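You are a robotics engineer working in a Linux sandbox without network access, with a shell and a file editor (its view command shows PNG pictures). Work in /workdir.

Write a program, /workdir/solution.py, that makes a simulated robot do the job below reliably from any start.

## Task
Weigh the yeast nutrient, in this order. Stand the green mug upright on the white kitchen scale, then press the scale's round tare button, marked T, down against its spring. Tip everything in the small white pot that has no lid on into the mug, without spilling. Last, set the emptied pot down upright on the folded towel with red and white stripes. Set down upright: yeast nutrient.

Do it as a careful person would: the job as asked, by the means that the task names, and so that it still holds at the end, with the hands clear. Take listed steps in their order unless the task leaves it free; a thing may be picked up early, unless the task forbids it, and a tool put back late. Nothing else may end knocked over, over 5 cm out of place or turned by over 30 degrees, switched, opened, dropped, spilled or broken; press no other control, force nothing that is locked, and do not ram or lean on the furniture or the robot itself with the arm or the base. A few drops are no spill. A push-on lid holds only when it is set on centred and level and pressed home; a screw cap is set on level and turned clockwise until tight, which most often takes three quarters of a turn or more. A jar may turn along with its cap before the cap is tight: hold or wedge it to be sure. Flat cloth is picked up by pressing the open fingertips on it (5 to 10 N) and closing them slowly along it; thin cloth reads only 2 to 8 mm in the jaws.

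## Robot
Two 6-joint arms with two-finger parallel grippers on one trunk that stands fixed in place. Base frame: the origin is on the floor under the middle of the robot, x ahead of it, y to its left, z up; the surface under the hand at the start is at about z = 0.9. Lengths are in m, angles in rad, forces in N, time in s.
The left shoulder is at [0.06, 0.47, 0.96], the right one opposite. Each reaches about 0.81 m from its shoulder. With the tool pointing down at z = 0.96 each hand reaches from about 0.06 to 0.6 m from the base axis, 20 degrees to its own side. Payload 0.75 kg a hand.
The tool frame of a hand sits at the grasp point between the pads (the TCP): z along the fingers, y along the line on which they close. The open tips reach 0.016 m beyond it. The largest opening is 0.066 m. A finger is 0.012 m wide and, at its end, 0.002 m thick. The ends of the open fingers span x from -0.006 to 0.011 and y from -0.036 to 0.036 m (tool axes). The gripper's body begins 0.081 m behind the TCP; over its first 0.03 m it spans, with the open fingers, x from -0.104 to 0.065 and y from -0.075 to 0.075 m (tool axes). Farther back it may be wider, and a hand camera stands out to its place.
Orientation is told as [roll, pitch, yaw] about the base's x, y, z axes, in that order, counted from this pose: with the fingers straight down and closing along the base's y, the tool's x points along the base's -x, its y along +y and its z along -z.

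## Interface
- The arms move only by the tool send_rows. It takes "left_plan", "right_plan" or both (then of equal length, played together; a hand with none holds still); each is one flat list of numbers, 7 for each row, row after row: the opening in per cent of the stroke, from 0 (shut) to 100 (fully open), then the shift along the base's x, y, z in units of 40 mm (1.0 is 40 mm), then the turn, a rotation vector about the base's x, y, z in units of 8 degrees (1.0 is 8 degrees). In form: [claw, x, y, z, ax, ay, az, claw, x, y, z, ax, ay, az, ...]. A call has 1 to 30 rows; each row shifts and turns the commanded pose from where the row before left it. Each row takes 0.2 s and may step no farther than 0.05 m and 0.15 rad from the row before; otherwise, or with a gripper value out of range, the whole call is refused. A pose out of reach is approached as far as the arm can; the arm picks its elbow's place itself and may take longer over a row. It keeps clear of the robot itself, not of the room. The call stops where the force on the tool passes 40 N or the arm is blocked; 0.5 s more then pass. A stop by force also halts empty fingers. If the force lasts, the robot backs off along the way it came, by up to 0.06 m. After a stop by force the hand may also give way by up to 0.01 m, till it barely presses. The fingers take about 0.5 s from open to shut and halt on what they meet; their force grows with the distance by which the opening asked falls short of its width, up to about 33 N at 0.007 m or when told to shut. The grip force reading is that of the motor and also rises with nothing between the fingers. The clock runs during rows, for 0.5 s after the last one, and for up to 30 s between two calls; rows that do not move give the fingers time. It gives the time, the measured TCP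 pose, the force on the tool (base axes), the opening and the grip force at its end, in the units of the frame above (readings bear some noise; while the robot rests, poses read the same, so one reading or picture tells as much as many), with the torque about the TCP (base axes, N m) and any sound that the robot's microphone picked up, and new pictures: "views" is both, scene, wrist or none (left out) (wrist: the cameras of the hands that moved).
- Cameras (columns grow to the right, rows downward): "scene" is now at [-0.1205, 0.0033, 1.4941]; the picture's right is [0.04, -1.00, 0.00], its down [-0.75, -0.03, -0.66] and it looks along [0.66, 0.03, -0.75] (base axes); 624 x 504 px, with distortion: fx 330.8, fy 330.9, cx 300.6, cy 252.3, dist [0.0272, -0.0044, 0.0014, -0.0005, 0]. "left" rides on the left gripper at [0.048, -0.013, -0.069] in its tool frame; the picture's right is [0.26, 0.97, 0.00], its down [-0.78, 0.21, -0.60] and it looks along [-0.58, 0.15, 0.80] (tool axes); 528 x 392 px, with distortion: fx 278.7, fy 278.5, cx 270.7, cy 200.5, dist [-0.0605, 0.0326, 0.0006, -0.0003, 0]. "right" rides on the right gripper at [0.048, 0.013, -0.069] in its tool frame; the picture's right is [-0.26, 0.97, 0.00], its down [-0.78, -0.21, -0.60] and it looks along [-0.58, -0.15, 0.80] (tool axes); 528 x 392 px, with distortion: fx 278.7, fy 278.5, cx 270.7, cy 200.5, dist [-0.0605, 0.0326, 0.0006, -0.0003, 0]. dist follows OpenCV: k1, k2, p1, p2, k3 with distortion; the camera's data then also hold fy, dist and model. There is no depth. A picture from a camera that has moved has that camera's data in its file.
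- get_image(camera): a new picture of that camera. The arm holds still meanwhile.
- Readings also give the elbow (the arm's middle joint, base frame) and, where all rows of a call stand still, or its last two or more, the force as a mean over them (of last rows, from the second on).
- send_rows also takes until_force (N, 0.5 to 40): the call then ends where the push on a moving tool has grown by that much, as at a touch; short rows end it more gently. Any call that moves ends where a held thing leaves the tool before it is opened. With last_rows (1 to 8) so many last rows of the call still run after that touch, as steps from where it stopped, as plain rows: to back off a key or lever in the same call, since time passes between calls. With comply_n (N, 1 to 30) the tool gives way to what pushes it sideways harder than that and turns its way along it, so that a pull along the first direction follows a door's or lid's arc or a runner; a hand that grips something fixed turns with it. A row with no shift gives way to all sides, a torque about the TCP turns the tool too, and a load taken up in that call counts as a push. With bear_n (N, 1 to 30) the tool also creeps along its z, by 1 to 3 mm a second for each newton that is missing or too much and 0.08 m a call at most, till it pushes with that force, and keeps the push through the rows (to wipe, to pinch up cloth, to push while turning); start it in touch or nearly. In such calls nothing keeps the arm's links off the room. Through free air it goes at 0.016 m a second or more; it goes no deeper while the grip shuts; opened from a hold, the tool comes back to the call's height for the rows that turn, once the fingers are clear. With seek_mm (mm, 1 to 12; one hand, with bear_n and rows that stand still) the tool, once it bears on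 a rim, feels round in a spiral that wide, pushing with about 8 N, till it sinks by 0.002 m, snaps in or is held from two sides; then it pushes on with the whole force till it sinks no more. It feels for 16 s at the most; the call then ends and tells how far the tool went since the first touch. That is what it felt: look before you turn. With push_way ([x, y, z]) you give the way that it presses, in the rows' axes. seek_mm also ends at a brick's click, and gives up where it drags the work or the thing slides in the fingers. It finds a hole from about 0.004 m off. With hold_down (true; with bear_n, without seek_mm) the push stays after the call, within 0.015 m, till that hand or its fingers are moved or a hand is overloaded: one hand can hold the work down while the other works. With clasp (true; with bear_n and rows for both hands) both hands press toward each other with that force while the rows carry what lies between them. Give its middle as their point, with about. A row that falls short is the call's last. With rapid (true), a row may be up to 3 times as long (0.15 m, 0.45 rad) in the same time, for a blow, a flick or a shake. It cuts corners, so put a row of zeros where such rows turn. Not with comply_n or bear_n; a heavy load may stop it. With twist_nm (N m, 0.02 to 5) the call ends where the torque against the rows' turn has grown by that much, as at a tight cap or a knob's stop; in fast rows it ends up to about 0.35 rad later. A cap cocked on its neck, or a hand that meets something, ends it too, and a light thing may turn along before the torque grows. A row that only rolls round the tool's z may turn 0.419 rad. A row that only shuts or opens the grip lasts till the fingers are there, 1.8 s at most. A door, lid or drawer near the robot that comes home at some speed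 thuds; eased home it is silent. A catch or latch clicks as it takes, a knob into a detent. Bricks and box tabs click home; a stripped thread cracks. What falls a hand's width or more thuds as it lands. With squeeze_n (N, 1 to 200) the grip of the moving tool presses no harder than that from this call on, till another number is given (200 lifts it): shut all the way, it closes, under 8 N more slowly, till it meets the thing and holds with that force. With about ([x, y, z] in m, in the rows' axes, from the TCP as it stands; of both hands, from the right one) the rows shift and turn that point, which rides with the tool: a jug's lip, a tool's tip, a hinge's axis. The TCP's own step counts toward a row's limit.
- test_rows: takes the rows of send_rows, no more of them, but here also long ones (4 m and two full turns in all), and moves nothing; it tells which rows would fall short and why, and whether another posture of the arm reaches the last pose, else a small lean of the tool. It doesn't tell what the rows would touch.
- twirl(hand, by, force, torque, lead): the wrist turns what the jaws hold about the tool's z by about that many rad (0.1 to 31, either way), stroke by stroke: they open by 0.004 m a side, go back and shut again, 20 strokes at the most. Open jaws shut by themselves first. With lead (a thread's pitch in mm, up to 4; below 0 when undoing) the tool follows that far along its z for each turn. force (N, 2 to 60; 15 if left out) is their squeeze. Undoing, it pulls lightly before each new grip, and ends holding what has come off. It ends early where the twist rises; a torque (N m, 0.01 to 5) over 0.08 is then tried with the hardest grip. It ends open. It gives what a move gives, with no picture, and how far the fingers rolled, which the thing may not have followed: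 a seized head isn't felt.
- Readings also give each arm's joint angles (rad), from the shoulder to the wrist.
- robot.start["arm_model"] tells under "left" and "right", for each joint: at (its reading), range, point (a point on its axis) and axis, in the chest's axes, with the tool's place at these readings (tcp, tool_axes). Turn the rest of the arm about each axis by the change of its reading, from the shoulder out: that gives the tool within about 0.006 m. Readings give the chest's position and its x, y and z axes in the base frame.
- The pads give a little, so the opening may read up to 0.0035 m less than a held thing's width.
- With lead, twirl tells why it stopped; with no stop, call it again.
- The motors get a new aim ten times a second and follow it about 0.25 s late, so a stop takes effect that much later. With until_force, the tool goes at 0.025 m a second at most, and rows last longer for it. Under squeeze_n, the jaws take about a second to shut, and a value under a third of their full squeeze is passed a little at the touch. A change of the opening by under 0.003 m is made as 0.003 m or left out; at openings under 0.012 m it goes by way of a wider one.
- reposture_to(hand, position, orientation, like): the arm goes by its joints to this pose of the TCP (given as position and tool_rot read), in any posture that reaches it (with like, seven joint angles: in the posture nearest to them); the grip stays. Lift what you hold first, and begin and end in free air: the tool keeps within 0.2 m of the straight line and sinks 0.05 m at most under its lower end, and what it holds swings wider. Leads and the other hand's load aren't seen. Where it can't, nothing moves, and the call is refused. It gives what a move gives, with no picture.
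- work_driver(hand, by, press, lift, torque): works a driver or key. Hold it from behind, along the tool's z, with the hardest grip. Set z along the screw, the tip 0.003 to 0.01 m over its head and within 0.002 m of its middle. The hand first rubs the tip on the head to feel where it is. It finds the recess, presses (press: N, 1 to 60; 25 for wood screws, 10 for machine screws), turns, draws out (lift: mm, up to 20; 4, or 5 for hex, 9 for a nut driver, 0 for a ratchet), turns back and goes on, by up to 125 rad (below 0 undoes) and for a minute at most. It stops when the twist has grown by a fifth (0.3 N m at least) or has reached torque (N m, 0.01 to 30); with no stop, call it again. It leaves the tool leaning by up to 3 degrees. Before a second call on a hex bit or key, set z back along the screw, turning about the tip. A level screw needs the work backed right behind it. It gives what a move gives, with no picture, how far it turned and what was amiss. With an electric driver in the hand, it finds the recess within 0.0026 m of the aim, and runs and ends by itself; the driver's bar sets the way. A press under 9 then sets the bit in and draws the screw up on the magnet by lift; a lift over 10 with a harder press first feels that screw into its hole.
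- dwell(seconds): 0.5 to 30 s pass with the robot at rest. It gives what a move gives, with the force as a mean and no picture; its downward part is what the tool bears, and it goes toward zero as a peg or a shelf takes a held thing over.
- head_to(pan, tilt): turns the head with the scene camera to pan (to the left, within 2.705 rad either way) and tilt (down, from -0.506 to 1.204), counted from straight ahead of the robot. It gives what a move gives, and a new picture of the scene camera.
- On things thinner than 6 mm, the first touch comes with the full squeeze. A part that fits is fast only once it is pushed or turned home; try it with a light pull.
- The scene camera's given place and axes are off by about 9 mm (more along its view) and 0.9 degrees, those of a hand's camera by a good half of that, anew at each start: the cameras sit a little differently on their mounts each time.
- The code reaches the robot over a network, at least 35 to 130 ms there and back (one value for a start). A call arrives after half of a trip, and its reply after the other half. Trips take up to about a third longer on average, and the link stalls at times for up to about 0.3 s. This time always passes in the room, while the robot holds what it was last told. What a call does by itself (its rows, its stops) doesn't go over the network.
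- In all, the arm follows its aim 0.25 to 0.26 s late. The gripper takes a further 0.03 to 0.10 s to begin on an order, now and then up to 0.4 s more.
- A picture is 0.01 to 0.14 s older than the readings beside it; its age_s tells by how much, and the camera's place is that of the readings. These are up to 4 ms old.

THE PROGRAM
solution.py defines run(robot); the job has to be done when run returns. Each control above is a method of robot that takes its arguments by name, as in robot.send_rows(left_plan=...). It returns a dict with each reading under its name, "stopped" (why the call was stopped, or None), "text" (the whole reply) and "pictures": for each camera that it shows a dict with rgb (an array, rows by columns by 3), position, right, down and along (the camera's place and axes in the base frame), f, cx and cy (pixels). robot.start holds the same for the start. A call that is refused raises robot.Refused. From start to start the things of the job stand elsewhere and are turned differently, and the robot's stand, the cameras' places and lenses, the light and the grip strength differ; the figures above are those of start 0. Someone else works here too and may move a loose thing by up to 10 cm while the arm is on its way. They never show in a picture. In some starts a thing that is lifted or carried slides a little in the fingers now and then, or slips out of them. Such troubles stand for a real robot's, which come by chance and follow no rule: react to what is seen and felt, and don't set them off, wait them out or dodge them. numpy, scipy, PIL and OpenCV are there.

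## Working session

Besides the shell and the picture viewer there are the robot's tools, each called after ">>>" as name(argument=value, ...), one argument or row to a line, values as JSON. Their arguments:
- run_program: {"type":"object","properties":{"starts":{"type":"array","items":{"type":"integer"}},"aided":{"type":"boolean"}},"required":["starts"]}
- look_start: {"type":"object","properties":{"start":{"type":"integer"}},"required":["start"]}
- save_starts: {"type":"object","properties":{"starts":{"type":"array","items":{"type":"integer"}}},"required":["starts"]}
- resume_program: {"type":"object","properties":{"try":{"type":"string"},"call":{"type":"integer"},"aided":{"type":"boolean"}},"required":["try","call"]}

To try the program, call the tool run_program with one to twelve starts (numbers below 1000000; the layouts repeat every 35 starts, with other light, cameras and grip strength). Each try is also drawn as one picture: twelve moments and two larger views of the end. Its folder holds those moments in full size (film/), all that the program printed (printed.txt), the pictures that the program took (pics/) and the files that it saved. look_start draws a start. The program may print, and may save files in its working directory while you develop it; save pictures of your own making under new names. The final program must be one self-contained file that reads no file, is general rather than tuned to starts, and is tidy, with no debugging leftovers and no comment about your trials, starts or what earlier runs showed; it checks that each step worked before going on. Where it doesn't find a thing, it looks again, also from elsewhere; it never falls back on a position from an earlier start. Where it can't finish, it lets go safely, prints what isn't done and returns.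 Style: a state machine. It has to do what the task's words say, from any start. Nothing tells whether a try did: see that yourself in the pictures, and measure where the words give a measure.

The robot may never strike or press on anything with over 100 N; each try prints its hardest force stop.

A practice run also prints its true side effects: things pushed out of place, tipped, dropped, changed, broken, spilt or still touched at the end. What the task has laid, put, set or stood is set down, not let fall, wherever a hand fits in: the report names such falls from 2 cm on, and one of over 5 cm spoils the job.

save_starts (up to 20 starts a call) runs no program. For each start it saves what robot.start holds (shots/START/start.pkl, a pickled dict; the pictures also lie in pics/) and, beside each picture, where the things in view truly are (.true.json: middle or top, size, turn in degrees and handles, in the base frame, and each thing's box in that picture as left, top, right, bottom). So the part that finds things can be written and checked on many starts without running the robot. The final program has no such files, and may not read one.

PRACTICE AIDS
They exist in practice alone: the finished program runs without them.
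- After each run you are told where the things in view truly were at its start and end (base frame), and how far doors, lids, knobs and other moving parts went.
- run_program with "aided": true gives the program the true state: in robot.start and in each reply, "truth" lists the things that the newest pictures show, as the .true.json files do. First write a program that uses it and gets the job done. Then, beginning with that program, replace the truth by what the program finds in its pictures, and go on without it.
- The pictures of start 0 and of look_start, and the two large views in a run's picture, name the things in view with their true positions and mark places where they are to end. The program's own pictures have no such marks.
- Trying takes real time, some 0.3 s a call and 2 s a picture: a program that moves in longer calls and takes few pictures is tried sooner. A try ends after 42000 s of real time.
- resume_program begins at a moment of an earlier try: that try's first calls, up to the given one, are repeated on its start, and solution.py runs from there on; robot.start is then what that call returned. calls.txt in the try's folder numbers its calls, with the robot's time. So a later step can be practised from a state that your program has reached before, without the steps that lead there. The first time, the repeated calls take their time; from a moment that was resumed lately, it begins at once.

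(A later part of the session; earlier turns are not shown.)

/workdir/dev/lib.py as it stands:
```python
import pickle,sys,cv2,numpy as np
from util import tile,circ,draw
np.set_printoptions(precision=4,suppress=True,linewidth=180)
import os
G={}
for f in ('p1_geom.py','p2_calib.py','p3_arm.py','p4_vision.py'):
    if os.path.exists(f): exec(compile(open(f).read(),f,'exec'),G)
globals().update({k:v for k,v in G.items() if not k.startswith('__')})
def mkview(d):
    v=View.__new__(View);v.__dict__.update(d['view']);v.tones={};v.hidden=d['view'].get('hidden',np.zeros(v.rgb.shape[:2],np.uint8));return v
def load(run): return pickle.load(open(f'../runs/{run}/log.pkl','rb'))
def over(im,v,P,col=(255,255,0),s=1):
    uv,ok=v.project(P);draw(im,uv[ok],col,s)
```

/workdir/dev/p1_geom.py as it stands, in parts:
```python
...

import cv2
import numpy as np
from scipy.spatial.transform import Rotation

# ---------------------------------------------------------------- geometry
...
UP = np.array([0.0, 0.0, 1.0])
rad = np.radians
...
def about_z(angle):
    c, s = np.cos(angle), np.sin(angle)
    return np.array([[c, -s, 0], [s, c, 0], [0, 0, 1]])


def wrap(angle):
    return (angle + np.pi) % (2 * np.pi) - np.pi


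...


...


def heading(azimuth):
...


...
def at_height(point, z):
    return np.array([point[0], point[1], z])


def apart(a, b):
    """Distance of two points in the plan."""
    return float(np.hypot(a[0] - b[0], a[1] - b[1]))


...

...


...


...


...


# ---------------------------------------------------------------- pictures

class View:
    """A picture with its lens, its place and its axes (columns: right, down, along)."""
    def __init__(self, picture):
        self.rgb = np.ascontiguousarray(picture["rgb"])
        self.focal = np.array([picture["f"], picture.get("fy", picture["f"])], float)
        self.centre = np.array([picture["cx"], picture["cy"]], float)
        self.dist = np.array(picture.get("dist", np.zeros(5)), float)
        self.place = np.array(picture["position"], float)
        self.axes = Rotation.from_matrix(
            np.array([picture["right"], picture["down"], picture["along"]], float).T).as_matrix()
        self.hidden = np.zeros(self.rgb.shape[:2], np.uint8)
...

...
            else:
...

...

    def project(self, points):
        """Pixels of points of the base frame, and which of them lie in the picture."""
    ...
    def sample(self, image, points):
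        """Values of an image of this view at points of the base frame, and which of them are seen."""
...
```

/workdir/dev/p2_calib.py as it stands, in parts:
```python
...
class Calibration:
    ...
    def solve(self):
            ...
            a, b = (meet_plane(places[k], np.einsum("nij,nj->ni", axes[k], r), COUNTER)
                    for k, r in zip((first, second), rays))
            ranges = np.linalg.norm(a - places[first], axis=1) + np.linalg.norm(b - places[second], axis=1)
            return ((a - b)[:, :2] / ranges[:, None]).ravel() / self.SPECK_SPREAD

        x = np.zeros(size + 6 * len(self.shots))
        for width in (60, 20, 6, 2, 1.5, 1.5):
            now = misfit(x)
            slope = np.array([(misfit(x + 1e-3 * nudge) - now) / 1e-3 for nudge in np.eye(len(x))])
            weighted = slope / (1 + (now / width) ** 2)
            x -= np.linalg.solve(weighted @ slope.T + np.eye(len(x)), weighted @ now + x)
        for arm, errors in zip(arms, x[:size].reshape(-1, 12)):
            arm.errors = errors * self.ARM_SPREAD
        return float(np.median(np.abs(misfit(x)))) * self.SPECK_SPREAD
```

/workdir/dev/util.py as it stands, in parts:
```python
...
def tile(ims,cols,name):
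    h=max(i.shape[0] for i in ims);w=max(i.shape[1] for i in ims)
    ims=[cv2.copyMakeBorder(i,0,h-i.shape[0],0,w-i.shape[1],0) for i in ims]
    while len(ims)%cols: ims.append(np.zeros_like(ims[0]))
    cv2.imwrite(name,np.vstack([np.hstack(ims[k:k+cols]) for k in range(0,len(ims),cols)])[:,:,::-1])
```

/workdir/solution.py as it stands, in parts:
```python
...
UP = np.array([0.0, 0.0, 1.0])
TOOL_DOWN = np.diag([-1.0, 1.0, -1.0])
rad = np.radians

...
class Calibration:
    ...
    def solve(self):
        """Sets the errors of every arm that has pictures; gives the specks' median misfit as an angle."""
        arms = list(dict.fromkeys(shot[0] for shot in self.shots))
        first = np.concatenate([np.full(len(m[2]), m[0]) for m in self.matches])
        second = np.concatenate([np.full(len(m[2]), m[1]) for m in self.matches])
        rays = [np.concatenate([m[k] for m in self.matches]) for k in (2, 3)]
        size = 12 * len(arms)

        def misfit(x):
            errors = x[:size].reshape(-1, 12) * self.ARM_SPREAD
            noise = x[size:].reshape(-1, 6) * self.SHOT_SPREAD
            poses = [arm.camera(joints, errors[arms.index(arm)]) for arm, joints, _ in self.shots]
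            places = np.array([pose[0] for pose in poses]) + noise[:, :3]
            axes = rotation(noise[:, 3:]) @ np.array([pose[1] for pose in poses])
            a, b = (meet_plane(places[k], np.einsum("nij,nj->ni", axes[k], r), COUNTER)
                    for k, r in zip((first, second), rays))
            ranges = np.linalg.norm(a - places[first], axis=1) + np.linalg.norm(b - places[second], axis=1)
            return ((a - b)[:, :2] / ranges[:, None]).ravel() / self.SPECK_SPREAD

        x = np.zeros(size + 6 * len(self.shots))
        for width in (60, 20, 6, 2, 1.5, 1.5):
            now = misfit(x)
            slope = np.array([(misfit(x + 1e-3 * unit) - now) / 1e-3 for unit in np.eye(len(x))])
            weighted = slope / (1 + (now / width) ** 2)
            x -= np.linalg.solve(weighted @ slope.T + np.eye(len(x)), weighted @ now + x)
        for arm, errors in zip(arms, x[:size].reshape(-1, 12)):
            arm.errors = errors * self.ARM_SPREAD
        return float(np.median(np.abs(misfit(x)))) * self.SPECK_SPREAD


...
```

View /workdir/dev/z.png

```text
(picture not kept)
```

View /workdir/dev/z1.png

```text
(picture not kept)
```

```bash
cd /workdir/dev; python3 - <<'E'
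s=open('p1_geom.py').read()
s=s.replace('''        self.hidden = np.zeros(self.rgb.shape[:2], np.uint8)

''','''        self.hidden = np.zeros(self.rgb.shape[:2], np.uint8)
        self.tones = {}

    def tone(self, name, blur):
        """How white, green, red or maroon each pixel is."""
        key = name, round(blur, 1)
        if key not in self.tones:
            r, g, b = cv2.GaussianBlur(self.rgb.astype(np.float32), (0, 0), 0.5).transpose(2, 0, 1)
            if name == "white":
                image = np.log(np.minimum(np.minimum(r, g), b) + 8) / 0.8
            elif name == "green":
                image = ramp((g - np.maximum(r, b)) / (g + 10), 0.08, 0.3)
            elif name == "red":
                image = ramp((r - np.maximum(g, b)) / (r + 10), 0.2, 0.45)
            else:
                image = ramp(np.minimum((r - g) / (r + 10), 2 * (b - g) / (b + 10)), 0.1, 0.4)
            self.tones[key] = cv2.GaussianBlur(image, (0, 0), max(key[1], 0.3))
        return self.tones[key]

    def hide(self, points):
        """Marks the part of the picture that a convex body covers."""
        points = points[(points - self.place) @ self.axes[:, 2] > 0.008]
        if len(points) > 2:
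            hull = cv2.convexHull(np.clip(self.project(points)[0], -5000, 5000).astype(np.int32))
            cv2.fillConvexPoly(self.hidden, hull, 1)
            cv2.polylines(self.hidden, [hull], True, 1, 5)

''')
s=s.replace('''def heading(azimuth):
    return np.array([np.cos(azimuth), np.sin(azimuth), 0.0])
''','''def ramp(value, low, high):
    return np.clip((value - low) / (high - low), 0, 1)


def unit(vectors):
    return vectors / (np.linalg.norm(vectors, axis=-1, keepdims=True) + 1e-12)


def heading(azimuth):
    return np.stack([np.cos(azimuth), np.sin(azimuth), np.zeros_like(azimuth, float)], -1)
''')
s=s.replace('''# ---------------------------------------------------------------- pictures
''','''def finger_points(opening, side):
    """Points of a finger's hull in the tool's axes."""
    return np.array([[x, side * (opening / 2 + y), 0.016 - back] for back in np.linspace(0, 0.09, 10)
                     for x in (-0.006 - 0.17 * back, 0.011 + 0.1 * back) for y in (0, 0.003 + 0.4 * back)])


def box_points(low, high, counts):
    spans = [np.linspace(*span) for span in zip(low, high, counts)]
    return np.stack(np.meshgrid(*spans), -1).reshape(-1, 3)


BODY_POINTS = np.vstack([box_points((-0.104, -0.075, -0.111), (0.065, 0.075, -0.081), (12, 11, 2)),
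                         box_points((0.03, -0.03, -0.081), (0.062, 0.03, -0.064), (3, 5, 2)),
                         box_points((-0.04, -0.04, -0.2), (0.04, 0.04, -0.13), (3, 3, 3))])


def hand_points(opening):
    return np.vstack([finger_points(opening, 1), finger_points(opening, -1), BODY_POINTS])


# ---------------------------------------------------------------- pictures
''')
s=s.replace("import cv2\nimport numpy as np\nfrom scipy.optimize import least_squares\n","from collections import Counter, namedtuple\n\nimport cv2\nimport numpy as np\n")
s=s.replace("TOOL_DOWN = np.diag([-1.0, 1.0, -1.0])\n","")
open('p1_geom.py','w').write(s)
s=open('p2_calib.py').read()
s=s.replace("for unit in np.eye(len(x))","for nudge in np.eye(len(x))").replace("1e-3 * unit","1e-3 * nudge")
open('p2_calib.py','w').write(s)
E
cat > p4_vision.py <<'E'
# ---------------------------------------------------------------- things

Edge = namedtuple("Edge", "tone points outward depth weight", defaults=(1.0, 1.0))
Edge.__doc__ = "A line in a thing's own frame; the tone is stronger on its inner side, which is that deep."
Found = namedtuple("Found", "place yaw score")


def arc(tone, radius, z, eye, front, outward, **more):
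    """The part of a level circle that faces the eye, or the rest; outward is given as (radial, up)."""
    half = np.arccos(np.clip(radius / max(eye[0], 1e-6), -1, 1))
    angles = np.linspace(-half, half, 14) if front else np.linspace(half, 2 * np.pi - half, 14)
    return Edge(tone, radius * heading(angles) + z * UP, outward[0] * heading(angles) + outward[1] * UP, **more)


def flanks(tone, radius, low, high, eye, **more):
    """The two lines along which an upright cylinder's wall turns out of sight."""
    half = np.arccos(np.clip(radius / max(eye[0], 1e-6), -1, 1))
    heights = np.linspace(low, high, 2 + int((high - low) / 0.004))[:, None]
    return [Edge(tone, radius * heading(a) + heights * UP, heading(a), **more) for a in (half, -half)]


def sides(tone, middle, half, inset, heights, sign=1, **more):
    """The four sides of a rectangle; heights gives the z of the side with a given normal."""
    edges = []
    for k in range(4):
        out, along = heading(k * np.pi / 2), heading((k + 1) * np.pi / 2)
        steps = np.linspace(-1, 1, 12)[:, None] * (half[1 - k % 2] - inset)
        points = at_height(middle, heights(out)) + half[k % 2] * out + steps * along
        edges.append(Edge(tone, points, sign * out, **more))
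    return edges


class Thing:
    """A model that is fitted to pictures by its edges. The frame of a round thing turns toward the eye."""

    name = ""
    period = 0.0
    coarse, fine, sure = 0.008, 0.0005, 0.5

    def edges(self, eye):
        raise NotImplementedError

    def match(self, view, places, yaws, step):
        """How well the picture shows the thing at each pose: 1 is a clear edge all round."""
        toward = view.place - places
        if self.period:
            eye = about_z(-np.median(yaws)) @ np.median(toward, 0)
        else:
            yaws = np.arctan2(toward[:, 1], toward[:, 0])
            eye = np.array([np.median(np.hypot(toward[:, 0], toward[:, 1])), 0, toward[0, 2]])
        pixel = np.linalg.norm(eye) / view.focal[0]
        gap = max(0.9 * step, 1.3 * pixel)
        ahead, left = heading(yaws)[:, None], heading(yaws + np.pi / 2)[:, None]
        total, seen_weight, all_weight = 0.0, 0.0, 0.0
        for edge in self.edges(eye):
            across = np.cross(np.gradient(edge.points, axis=0), UP if self.period else edge.points - eye)
            across = unit(across) * np.sign((across * edge.outward).sum(-1, keepdims=True))
            image = view.tone(edge.tone, 0.4 * min(gap, edge.depth) / pixel)
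            (inner, inner_seen), (outer, outer_seen) = (
                view.sample(image, places[:, None] + p[:, :1] * ahead + p[:, 1:2] * left + p[:, 2:] * UP)
                for p in (edge.points - min(gap, edge.depth) * across, edge.points + gap * across))
            seen = edge.weight * (inner_seen & outer_seen)
            total += (seen * np.clip(inner - outer, -0.4, 1)).sum(1)
            seen_weight += seen.sum(1)
            all_weight += edge.weight * len(edge.points)
        return total / np.maximum(seen_weight, 0.4 * all_weight)

    def best(self, view, centre, reach, step, yaws):
        """Poses on a grid round a centre, the best fit first."""
        x, y = (np.arange(-np.ceil(r / step), np.ceil(r / step) + 1) * step for r in np.broadcast_to(reach, 2))
        places = centre + np.stack(np.meshgrid(x, y, 0.0), -1).reshape(-1, 3)
        scores = np.array([self.match(view, places, np.full(len(places), yaw), step) for yaw in yaws])
        for index in np.argsort(-scores.max(0)):
            yield Found(places[index], yaws[scores[:, index].argmax()], float(scores[:, index].max()))

    def candidates(self, view, centre, reach, count, yaw=None):
        """The best separate fits within reach of a centre, refined."""
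        turn = rad(12)
        if not self.period:
            yaws = [0.0]
        else:
            yaws = np.arange(0, self.period, turn) if yaw is None else yaw + turn * np.arange(-2, 3)
        rough = []
        for found in self.best(view, centre, reach, self.coarse, yaws):
            if all(apart(found.place, other.place) > 4 * self.coarse for other in rough):
                rough.append(found)
                if len(rough) == count:
                    break
        refined = []
        for found in rough:
            step = self.coarse
            while step > self.fine:
                step /= 2
                yaws = found.yaw + turn * step / self.coarse * np.arange(-2, 3) if self.period else [0.0]
                found = next(self.best(view, found.place, 3 * step, step, yaws))
            refined.append(found)
        return sorted(refined, key=lambda found: -found.score)

    def find(self, view, centre, reach, yaw=None):
        """The thing's pose within reach of a centre, or None where the picture doesn't show it."""
        found = self.candidates(view, centre, reach, 2 if np.max(reach) < 0.1 else 4, yaw)[0]
        return found if found.score > self.sure else None


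class Mug(Thing):
    name = "green mug"
    RADIUS, WALL, HEIGHT, HANDLE = 0.039, 0.004, 0.095, 0.078

    def edges(self, eye):
        return flanks("green", self.RADIUS, 0.008, self.HEIGHT - 0.004, eye) + [
            arc("green", self.RADIUS - 0.002, 0.001, eye, True, (1, -1)),
            arc("green", self.RADIUS - 0.001, self.HEIGHT, eye, True, (-1, 1), weight=2.0)]

    def handle(self, view, place):
        """The way the handle points; one that doesn't show is in line with the mug."""
        yaws = rad(np.arange(0, 360, 5))
        loop = np.linspace(-1.2, 1.2, 12)[:, None]
        points = place + heading(yaws)[:, None] * (0.04 + 0.032 * np.cos(loop)) + (0.052 + 0.028 * np.sin(loop)) * UP
        green, seen = view.sample(view.tone("green", 0.5), points)
        ring = place + self.RADIUS * 1.1 * heading(yaws)
        body = np.zeros_like(view.hidden)
        outline = view.project(np.vstack([ring, ring + self.HEIGHT * UP]))[0]
        cv2.fillConvexPoly(body, cv2.convexHull(np.round(outline).astype(np.int32)), 1)
        clear = seen & (view.sample(body, points)[0] == 0)
        return float(yaws[((green - 0.35) * clear).sum(1).argmax()])


class Pot(Thing):
    name = "open white pot"
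    RADIUS, NECK, HEIGHT, BAND = 0.024, 0.0202, 0.06, (0.0348, 0.0398)
    coarse, sure = 0.005, 0.4

    def edges(self, eye):
        edges = flanks("white", self.RADIUS, 0.003, 0.033, eye) + flanks("white", self.NECK, 0.049, 0.059, eye) + [
            arc("white", self.RADIUS - 0.001, 0.001, eye, True, (1, -1)),
            arc("white", self.NECK, self.HEIGHT, eye, eye[2] < self.HEIGHT, (0, 1), depth=0.001),
            arc("maroon", self.RADIUS, self.BAND[0], eye, True, (0, -1), depth=0.002, weight=0.5),
            arc("maroon", self.RADIUS, self.BAND[1], eye, True, (0, 1), depth=0.002, weight=0.5)]
        if eye[2] - self.HEIGHT > 0.3 * eye[0]:
            edges.append(arc("white", self.NECK - 0.0012, self.HEIGHT, eye, True, (-1, 1), weight=1.5))
        return edges


class Scale(Thing):
    """Its frame lies under the middle of the pan, with x pointing away from the display."""

    name = "kitchen scale"
    HEIGHT, MIDDLE, HALF = 0.018, np.array([-0.018, 0.0, 0.0]), (0.11, 0.085)
    DISPLAY, BUTTON = np.array([-0.104, 0.0, 0.018]), np.array([-0.104, -0.055, 0.021])
    period, coarse, fine = 2 * np.pi, 0.016, 0.001

    def edges(self, eye):
        def outline_height(out):
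            return 0.004 if (eye - self.MIDDLE) @ out > np.abs(out[:2]) @ self.HALF else self.HEIGHT - 0.001

        rim = heading(np.linspace(0, 2 * np.pi, 12, endpoint=False))
        return (sides("white", self.MIDDLE, self.HALF, 0.02, outline_height)
                + sides("white", self.DISPLAY, (0.012, 0.03), 0.002, lambda _: self.HEIGHT, -1, depth=0.004, weight=0.3)
                + [Edge("white", self.BUTTON - 0.002 * UP + 0.009 * rim, -rim, depth=0.004)])


class Button(Thing):
    name = "tare button"
    coarse, fine = 0.003, 0.0004

    def edges(self, eye):
        return [arc("white", 0.009, -0.003, eye, True, (-1, 1), depth=0.003),
                arc("white", 0.009, 0.0, eye, False, (-1, -1), depth=0.003)]


class Towel(Thing):
    name = "striped towel"
    HEIGHT, HALF = 0.017, (0.078, 0.078)
    period, coarse, fine, sure = np.pi / 2, 0.02, 0.005, 0.2

    def edges(self, eye):
        return sides("red", np.zeros(3), self.HALF, 0.012, lambda _: 0.012)

    def match(self, view, places, yaws, step):
        """The stripes are blurred into one tone."""
        return super().match(view, places, yaws, max(step, 0.015))


MUG, POT, SCALE, BUTTON, TOWEL = Mug(), Pot(), Scale(), Button(), Towel()


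E
sed -i 's/v.hidden=d/v.tones={};v.hidden=d/' lib.py
cat > t3.py <<'E'
from lib import *
import json,glob,time
C=np.array([0.5,0.0,0.9]);RE=(0.3,0.55)
for s in (map(int,sys.argv[1].split(',')) if len(sys.argv)>1 else range(40)):
    S=pickle.load(open(f'../shots/{s}/start.pkl','rb'));v=View(S['pictures']['scene'])
    T=json.load(open(glob.glob(f'../shots/{s}/pics/*scene*.true.json')[0]));T=T if isinstance(T,list) else T.get('things',T)
    T={t['name']:t for t in T};t0=time.time();out=f'{s:2d}';shift=0
    for th,n,key in((SCALE,'kitchen scale pan','top'),(MUG,'mug','centre'),(POT,'yeast nutrient pot','centre'),(TOWEL,'folded tea towel','centre')):
        c=th.candidates(v,C,RE,4);tr=np.array(T[n][key]) if n in T else np.full(3,np.nan)
        if th is MUG: tr=tr-0.013*heading(rad(T[n]['yaw']))
        e=(c[0].place-tr)[:2]*1000-shift
        sec=[x.score for x in c[1:] if apart(x.place,c[0].place)>0.03]
        out+=f' | {e[0]:4.0f} {e[1]:4.0f} {c[0].score:.2f}/{max(sec+[0]):.2f}'
        if th is SCALE: v.place=v.place-np.r_[e/1000,0];out+=f' {np.degrees(wrap(c[0].yaw)):3.0f}'
        if th is MUG: out+=f" h{np.degrees(wrap(MUG.handle(v,c[0].place)-rad(T[n]['yaw']))):4.0f}"
    print(out,f'{time.time()-t0:.1f}s',flush=True)
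E
python3 t3.py
```

```text
 0 |   14  -10 0.79/0.45  -1 |   -2    1 0.73/0.19 h 172 |   -2   -0 0.50/0.36 |  -11    9 0.59/0.27 2.1s
 1 |   23   17 0.75/0.38   0 |  -12    5 0.68/0.00 h   3 |   -4   -4 0.58/0.34 |  -12   -5 0.63/0.31 2.0s
 2 |   -5  -13 0.79/0.42  -2 |  -11    3 0.70/0.22 h   4 |   -3    1 0.56/0.38 |  -19    4 0.63/0.29 2.3s
 3 |    0    8 0.81/0.44  -1 |    5    7 0.66/0.29 h 144 |   -5   -3 0.50/0.38 |  -10   10 0.59/0.27 2.3s
 4 |   -7   -6 0.65/0.41  -1 |   -3   -2 0.71/0.09 h 157 |   -1    1 0.58/0.36 |   -9   17 0.62/0.26 2.3s
 5 |   12    8 0.76/0.50  -1 |   -3   -2 0.66/0.00 h  -3 |   -4   -3 0.54/0.31 |  -16    5 0.64/0.28 2.1s
 6 |  -13   -6 0.65/0.40  -2 |   -1   -3 0.75/0.18 h 167 |   -3    3 0.62/0.35 |  -20   10 0.60/0.26 2.2s
 7 |   22    8 0.69/0.42  -1 |   -2   -2 0.68/0.07 h  -1 |  170  -65 0.45/0.45 |  -10    7 0.49/0.26 2.3s
 8 |   -1   -5 0.81/0.40  -2 |    3   -2 0.65/0.00 h-145 |   -5    3 0.59/0.35 |  -21    4 0.69/0.28 2.3s
 9 |    0    3 0.79/0.34  -1 |  -10    1 0.66/0.00 h   5 |   -0    1 0.53/0.31 |  -10   15 0.57/0.26 2.2s
10 |    5  -11 0.79/0.34  -1 |   -3   -4 0.70/0.16 h -81 |   -2   -5 0.43/0.32 |  -19   -6 0.61/0.28 2.1s
11 |   18   -7 0.81/0.38  -2 |    1    7 0.64/0.15 h   3 |  252  483 0.41/0.34 |  -10   10 0.60/0.27 2.2s
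12 |   21   -2 0.75/0.37  -1 |  -10    7 0.69/0.12 h   9 |  309  414 0.42/0.42 |  -11    6 0.65/0.28 2.2s
13 |    1    7 0.78/0.37  -1 |  -10    4 0.70/0.25 h   1 |  281  502 0.35/0.30 |  -16   13 0.61/0.28 2.2s
14 |    3    7 0.78/0.41  -2 |   -6   -0 0.67/0.12 h   5 |   -5    3 0.54/0.38 |  -15   15 0.59/0.27 2.3s
15 |   10   -6 0.70/0.45   0 |    3   13 0.72/0.14 h 144 |   -2  -14 0.42/0.33 |  -10    5 0.54/0.26 2.2s
16 |    3   -6 0.81/0.41  -1 |    1    2 0.59/0.00 h-179 |   -3   -1 0.47/0.35 |  -19    4 0.67/0.31 2.0s
17 |   21   -5 0.72/0.34  -1 |   -0    5 0.70/0.00 h 149 |  185  428 0.37/0.34 |  -18    1 0.60/0.24 2.2s
18 |   24    3 0.69/0.34   0 |   -4   -1 0.68/0.23 h  -8 |   -6   -2 0.60/0.33 |  -17   -5 0.60/0.28 2.3s
19 |    6    3 0.77/0.37   0 |   -9   -0 0.68/0.00 h -32 |  -39  351 0.29/0.29 |  -10   10 0.56/0.25 2.1s
20 |   29    3 0.71/0.49  -2 |   -8    4 0.75/0.22 h -29 |  -13   -4 0.57/0.47 |  -22   -6 0.45/0.29 2.1s
21 |   -5   -5 0.74/0.37  -2 |   -1    1 0.59/0.18 h   0 |   -3    3 0.50/0.40 |  -22    6 0.63/0.00 2.0s
22 |   -1  -11 0.70/0.40  -1 |  -15   -3 0.69/0.21 h   7 |  186  157 0.44/0.43 |  -13   18 0.51/0.27 2.0s
23 |   20    2 0.78/0.35  -1 |   -2    7 0.70/0.21 h 107 |   -2   -2 0.51/0.32 |  -10   12 0.54/0.31 1.8s
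24 |   11   -2 0.73/0.36   0 |   -7   -2 0.64/0.28 h   1 |   -4   -2 0.54/0.33 |   -5   10 0.57/0.30 1.9s
25 |    2    5 0.76/0.41   0 |   -7   -8 0.66/0.09 h-107 |    1    1 0.37/0.34 |  -14    6 0.66/0.27 1.9s
26 |  -12  -13 0.78/0.32  -2 |   -8    1 0.69/0.26 h  -3 |  177  563 0.38/0.33 |  -15   10 0.58/0.30 2.5s
27 |   -5    1 0.81/0.37  -1 |   -1    5 0.68/0.20 h 131 |   -5    1 0.50/0.37 |  -20    5 0.61/0.24 2.5s
28 |    1    5 0.79/0.36   0 |   -9    2 0.71/0.12 h   5 |   -2   -2 0.63/0.39 |   -9   15 0.58/0.28 2.3s
29 |   -1   -4 0.81/0.36  -2 |    3   -0 0.64/0.22 h  -3 |   -4   -1 0.45/0.35 |  -20   -1 0.66/0.28 2.1s
30 |   13  -12 0.77/0.33  -1 |   -7    6 0.69/0.19 h   3 |  256  549 0.36/0.33 |   -5    7 0.57/0.25 2.3s
31 |    5   -4 0.71/0.39  -2 |    0   -3 0.74/0.28 h 169 |  184  587 0.38/0.33 |  -20    7 0.62/0.28 2.1s
32 |   -3   15 0.82/0.33  -1 |  -11    2 0.67/0.19 h   5 |   -2   -0 0.49/0.35 |  -19    6 0.70/0.31 2.1s
33 |   -3    3 0.81/0.33  -1 |    0    2 0.73/0.11 h 155 |   -1    1 0.47/0.39 |  -14   -2 0.57/0.26 2.0s
34 |   -1    7 0.76/0.32  -1 |   -1    1 0.71/0.23 h 145 |   -1    0 0.45/0.33 |  -15   15 0.55/0.25 1.9s
35 |   13   -7 0.70/0.41  -2 |   -2   -5 0.73/0.19 h 172 |   -5    6 0.54/0.41 |  -21   14 0.58/0.23 1.9s
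36 |    1   14 0.75/0.34   1 |  -12   -2 0.72/0.09 h   8 |    2   -5 0.60/0.30 |  -17    5 0.63/0.24 2.0s
37 |   21    3 0.78/0.33   0 |  -10    4 0.67/0.25 h   4 |   -2   -2 0.58/0.36 |  -14    4 0.63/0.28 2.1s
38 |   17   -5 0.75/0.39   0 |   -4    2 0.71/0.17 h 144 |   -1    0 0.54/0.41 |  -10   15 0.60/0.26 2.1s
39 |   18    7 0.80/0.43  -1 |    1    6 0.75/0.09 h 157 |   -3   -2 0.55/0.37 |   -9    7 0.54/0.27 2.0s
```

```bash
cd /workdir/dev; cat > t4.py <<'E'
from lib import *
import json,glob,time
C=np.array([0.5,0.0,0.9]);RE=(0.3,0.55);ims=[];im2=[]
for s in (7,11,12,13,17,19,22,26,30,31,25,10,6,28,0,20):
    S=pickle.load(open(f'../shots/{s}/start.pkl','rb'));v=View(S['pictures']['scene'])
    T=json.load(open(glob.glob(f'../shots/{s}/pics/*scene*.true.json')[0]));T=T if isinstance(T,list) else T.get('things',T)
    T={t['name']:t for t in T}
    c=SCALE.candidates(v,C,RE,2)[0];v.place=v.place-np.r_[(c.place-T['kitchen scale pan']['top'])[:2],0]
    p=np.array(T['yeast nutrient pot']['centre']);u=v.project(p)[0].round().astype(int)
    im=cv2.resize(v.rgb[u[1]-24:u[1]+24,u[0]-24:u[0]+24],None,fx=4,fy=4,interpolation=cv2.INTER_CUBIC);cv2.putText(im,str(s),(4,16),0,0.5,(255,255,0),1);ims.append(im)
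    t=T['folded tea towel'];p=np.array(t['centre']);u=v.project(p)[0].round().astype(int)
    im=cv2.resize(v.rgb,None,fx=3,fy=3,interpolation=cv2.INTER_CUBIC)
    f=TOWEL.find(v,at_height(p,0.9),0.05)
    for e in TOWEL.edges(None): over(im,v,f.place+e.points@about_z(f.yaw).T,(0,255,255),3)
    over(im,v,at_height(p,0.917)[None],(255,255,0),3)
    for e in sides('',np.zeros(3),np.array(t['size'][:2])/2,0,lambda _:0.017): over(im,v,at_height(p,0.9)+e.points@about_z(rad(t['yaw'])).T,(255,255,0),3)
    im2.append(im[3*u[1]-144:3*u[1]+144,3*u[0]-192:3*u[0]+192])
    if s in(7,0):print(T['mug'])
tile(ims,8,'z.png');tile(im2[:8],4,'z1.png')
cv2.imwrite('z.png',np.vstack([cv2.imread('z.png'),cv2.imread('z1.png')]))
E
python3 t4.py
```

```text
{'name': 'mug', 'centre': [0.41, 0.278, 0.947], 'size': [0.116, 0.078, 0.095], 'yaw': 86.0, 'tilt': 0, 'foot_top_z': [0.9, 0.995], 'handles': [[0.414, 0.331, 0.955]], 'box': [204, 241, 245, 281]}
{'name': 'mug', 'centre': [0.489, 0.173, 0.947], 'size': [0.116, 0.078, 0.095], 'yaw': -172.0, 'tilt': 0, 'foot_top_z': [0.9, 0.995], 'handles': [[0.436, 0.165, 0.955]], 'box': [226, 179, 262, 227]}
```

View /workdir/dev/z.png

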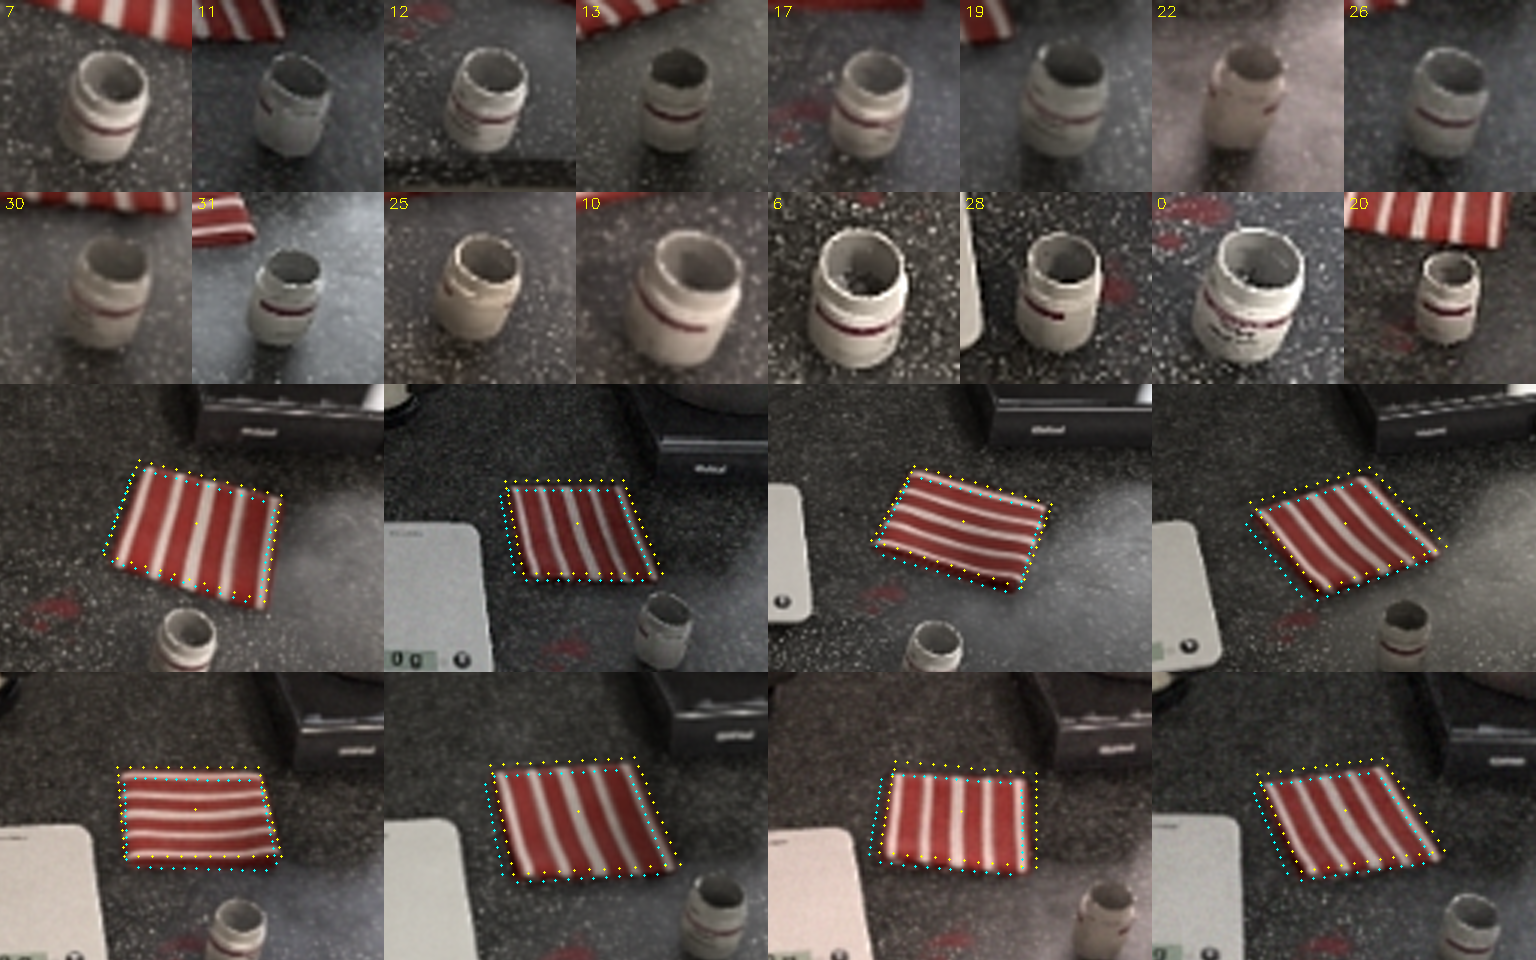

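```bash
cd /workdir/dev; python3 - <<'E'
s=open('p4_vision.py').read()
s=s.replace('''Edge = namedtuple("Edge", "tone points outward depth weight", defaults=(1.0, 1.0))
Edge.__doc__ = "A line in a thing's own frame; the tone is stronger on its inner side, which is that deep."
''','''Edge = namedtuple("Edge", "tone points outward depth weight either", defaults=(1.0, 1.0, False))
Edge.__doc__ = "A line in a thing's own frame. The tone is stronger on its inner side, unless either side may be."
''')
s=s.replace('''            total += (seen * np.clip(inner - outer, -0.4, 1)).sum(1)
''','''            contrast = (seen * np.tanh((inner - outer) / self.contrast)).sum(1)
            total += np.maximum(contrast, -0.7 * contrast) if edge.either else contrast
''')
s=s.replace('''    coarse, fine, sure = 0.008, 0.0005, 0.5
''','''    coarse, fine, contrast, sure = 0.008, 0.0005, 0.7, 0.45
''')
a=s.index('    coarse, sure = 0.005, 0.4');b=s.index('class Scale')
s=s[:a]+'''    coarse, contrast, sure = 0.004, 0.35, 0.45

    def edges(self, eye):
        edges = (flanks("white", self.RADIUS, 0.003, 0.04, eye, either=True)
                 + [arc("white", self.RADIUS - 0.001, 0.001, eye, True, (1, -1)),
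                    arc("white", self.NECK, self.HEIGHT, eye, eye[2] < self.HEIGHT, (0, 1), depth=0.001, either=True)])
        if eye[2] - self.HEIGHT > 0.3 * eye[0]:
            return edges + [arc("white", self.MOUTH, self.HEIGHT, eye, True, (-1, 1), weight=2.0),
                            arc("white", self.MOUTH, self.HEIGHT, eye, False, (-1, -1), depth=0.001)]
        return edges + flanks("white", self.NECK, 0.049, 0.059, eye, either=True)


'''+s[b:]
s=s.replace("RADIUS, NECK, HEIGHT, BAND = 0.024, 0.0202, 0.06, (0.0348, 0.0398)","RADIUS, NECK, MOUTH, HEIGHT = 0.024, 0.0202, 0.0188, 0.06")
s=s.replace("HEIGHT, HALF = 0.017, (0.078, 0.078)","HEIGHT, HALF = 0.017, (0.076, 0.076)").replace("0.012, lambda _: 0.012)","0.012, lambda _: 0.003)")
open('p4_vision.py','w').write(s)
E
python3 t3.py | cut -c1-200
```

```text
 0 |   14  -10 0.78/0.49  -1 |   -3    1 0.73/0.09 h 172 |   -2    0 0.84/0.52 |   -1    9 0.64/0.30 2.2s
 1 |   23   16 0.76/0.44   0 |  -12    6 0.68/0.12 h   3 |   -5   -3 0.90/0.60 |   -7   -5 0.63/0.35 2.2s
 2 |   -5  -12 0.79/0.48  -1 |  -11    2 0.69/0.00 h   4 |   -3    1 0.67/0.63 |   -9   -1 0.68/0.38 2.4s
 3 |    0    9 0.80/0.48  -1 |    3    6 0.70/0.00 h 144 |   -6   -4 0.87/0.57 |    0    5 0.62/0.33 2.3s
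 4 |   -7   -6 0.68/0.44  -1 |   -3   -2 0.70/0.12 h 157 |   -3    1 0.87/0.51 |   -4   12 0.65/0.28 2.3s
 5 |   12    8 0.77/0.55  -1 |   -3   -2 0.67/0.00 h  -3 |   -5   -3 0.90/0.62 |  -11    0 0.68/0.27 2.2s
 6 |  -13   -7 0.66/0.43  -2 |   -2   -3 0.73/0.10 h 167 |   -3    4 0.91/0.50 |  -10   10 0.65/0.31 2.3s
 7 |   23    8 0.71/0.49  -1 |   -5   -2 0.68/0.10 h -86 |   -8   -6 0.79/0.57 |    0   -8 0.55/0.41 2.2s
 8 |   -1   -5 0.81/0.44  -2 |    1   -2 0.64/0.00 h-145 |   -6    3 0.84/0.63 |  -11   -1 0.72/0.33 2.5s
 9 |    1    4 0.78/0.36  -1 |  -12   -0 0.65/0.09 h   5 |   -3    0 0.87/0.58 |    0   10 0.63/0.38 2.2s
10 |    5  -11 0.78/0.40  -1 |   -4   -4 0.70/0.15 h -81 |   -3   -5 0.80/0.57 |   -9  -11 0.62/0.32 2.2s
11 |   18   -7 0.81/0.42  -2 |   -1    6 0.65/0.18 h   8 |   -5   -2 0.74/0.58 |    0   10 0.63/0.32 2.1s
12 |   21   -2 0.75/0.41   0 |  -12    6 0.69/0.15 h   9 |   -3   -2 0.84/0.59 |   -1    1 0.67/0.31 2.2s
13 |    1    7 0.78/0.45  -1 |  -11    3 0.70/0.13 h   6 |  278  500 0.66/0.65 |   -6    8 0.65/0.37 2.2s
14 |    3    7 0.78/0.47  -1 |   -7   -1 0.66/0.15 h   5 |   -7    4 0.82/0.60 |   -5   15 0.65/0.34 2.2s
15 |    9   -6 0.73/0.51   0 |    2   12 0.71/0.16 h 144 |   -2  -13 0.81/0.62 |    5    5 0.58/0.42 2.3s
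16 |    3   -6 0.81/0.45  -1 |    0    1 0.61/0.00 h-179 |   -4    0 0.84/0.49 |   -9   -1 0.70/0.27 2.2s
17 |   20   -6 0.73/0.41  -1 |   -1    5 0.69/0.00 h 149 |   -4   -2 0.75/0.53 |   -3   -4 0.62/0.29 2.3s
18 |   24    4 0.71/0.41   0 |   -4   -2 0.68/0.12 h  -8 |   -6   -3 0.91/0.66 |   -7   -5 0.62/0.34 2.2s
19 |    6    3 0.77/0.40   0 |  -10   -0 0.70/0.00 h -32 |   -3   -5 0.59/0.56 |    0   10 0.61/0.33 2.1s
20 |   26    3 0.72/0.54  -2 |   -5    4 0.74/0.00 h -29 |  -10   -4 0.80/0.67 |   -2   -6 0.53/0.36 2.1s
21 |   -5   -5 0.76/0.39  -2 |   -2    0 0.61/0.18 h   0 |   -4    3 0.89/0.61 |  -12    6 0.69/0.32 2.3s
22 |   -1  -10 0.73/0.46   0 |  -15   -4 0.68/0.22 h   7 |    1    3 0.56/0.52 |   -3    3 0.56/0.30 2.3s
23 |   20    2 0.77/0.42  -1 |   -3    7 0.69/0.00 h 107 |   -3   -2 0.85/0.52 |    0   12 0.60/0.37 2.4s
24 |   10   -2 0.74/0.41  -1 |   -6   -2 0.66/0.11 h   1 |   -4   -2 0.92/0.52 |    5    5 0.59/0.34 2.2s
25 |    2    5 0.78/0.38   0 |   -8   -8 0.66/0.00 h-107 |    1    2 0.77/0.56 |   -9    1 0.70/0.31 2.0s
26 |  -12  -12 0.78/0.39  -2 |   -8   -0 0.70/0.16 h  -3 |   -4   -3 0.68/0.60 |   -5   10 0.62/0.34 2.0s
27 |   -5    1 0.80/0.43  -1 |   -2    4 0.69/0.19 h 131 |   -6    1 0.82/0.64 |  -10    0 0.68/0.28 2.2s
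28 |    1    5 0.79/0.39   0 |  -10    1 0.70/0.13 h   5 |   -3   -2 0.91/0.59 |    1   10 0.63/0.28 2.3s
29 |   -1   -3 0.81/0.40  -1 |    2   -1 0.64/0.18 h  -3 |   -5   -2 0.86/0.59 |  -10   -6 0.69/0.32 2.0s
30 |   13  -12 0.77/0.37  -1 |   -8    5 0.69/0.12 h   3 |  254  547 0.72/0.60 |    5    7 0.61/0.34 2.0s
31 |    5   -4 0.73/0.41  -2 |   -0   -3 0.73/0.24 h 169 |  182  585 0.60/0.58 |  -10    2 0.69/0.30 2.1s
32 |   -4   16 0.81/0.40   0 |  -11    0 0.67/0.20 h   5 |   -2   -1 0.86/0.57 |   -9    1 0.72/0.33 2.2s
33 |   -3    4 0.79/0.37   0 |   -0    1 0.70/0.15 h 155 |   -2    0 0.80/0.51 |   -4   -7 0.61/0.38 2.3s
34 |   -1    7 0.76/0.35  -1 |   -1    1 0.71/0.20 h 145 |   -2    0 0.82/0.62 |   -5   15 0.60/0.37 2.0s
35 |   12   -8 0.73/0.45  -2 |   -2   -4 0.71/0.11 h 172 |   -5    7 0.81/0.54 |  -11   14 0.66/0.32 2.1s
36 |    1   14 0.76/0.35   1 |  -13   -2 0.71/0.12 h   8 |    1   -5 0.89/0.53 |   -7    0 0.70/0.34 2.2s
37 |   21    3 0.77/0.38   0 |  -11    4 0.68/0.14 h   4 |   -2   -2 0.76/0.56 |   -4   -1 0.67/0.33 2.1s
38 |   17   -5 0.76/0.40   0 |   -4    2 0.69/0.19 h 144 |   -1   -1 0.83/0.59 |    0   10 0.65/0.33 2.1s
39 |   18    7 0.80/0.48  -1 |   -0    5 0.73/0.11 h 157 |   -5   -3 0.91/0.60 |    1    7 0.58/0.36 2.2s
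```

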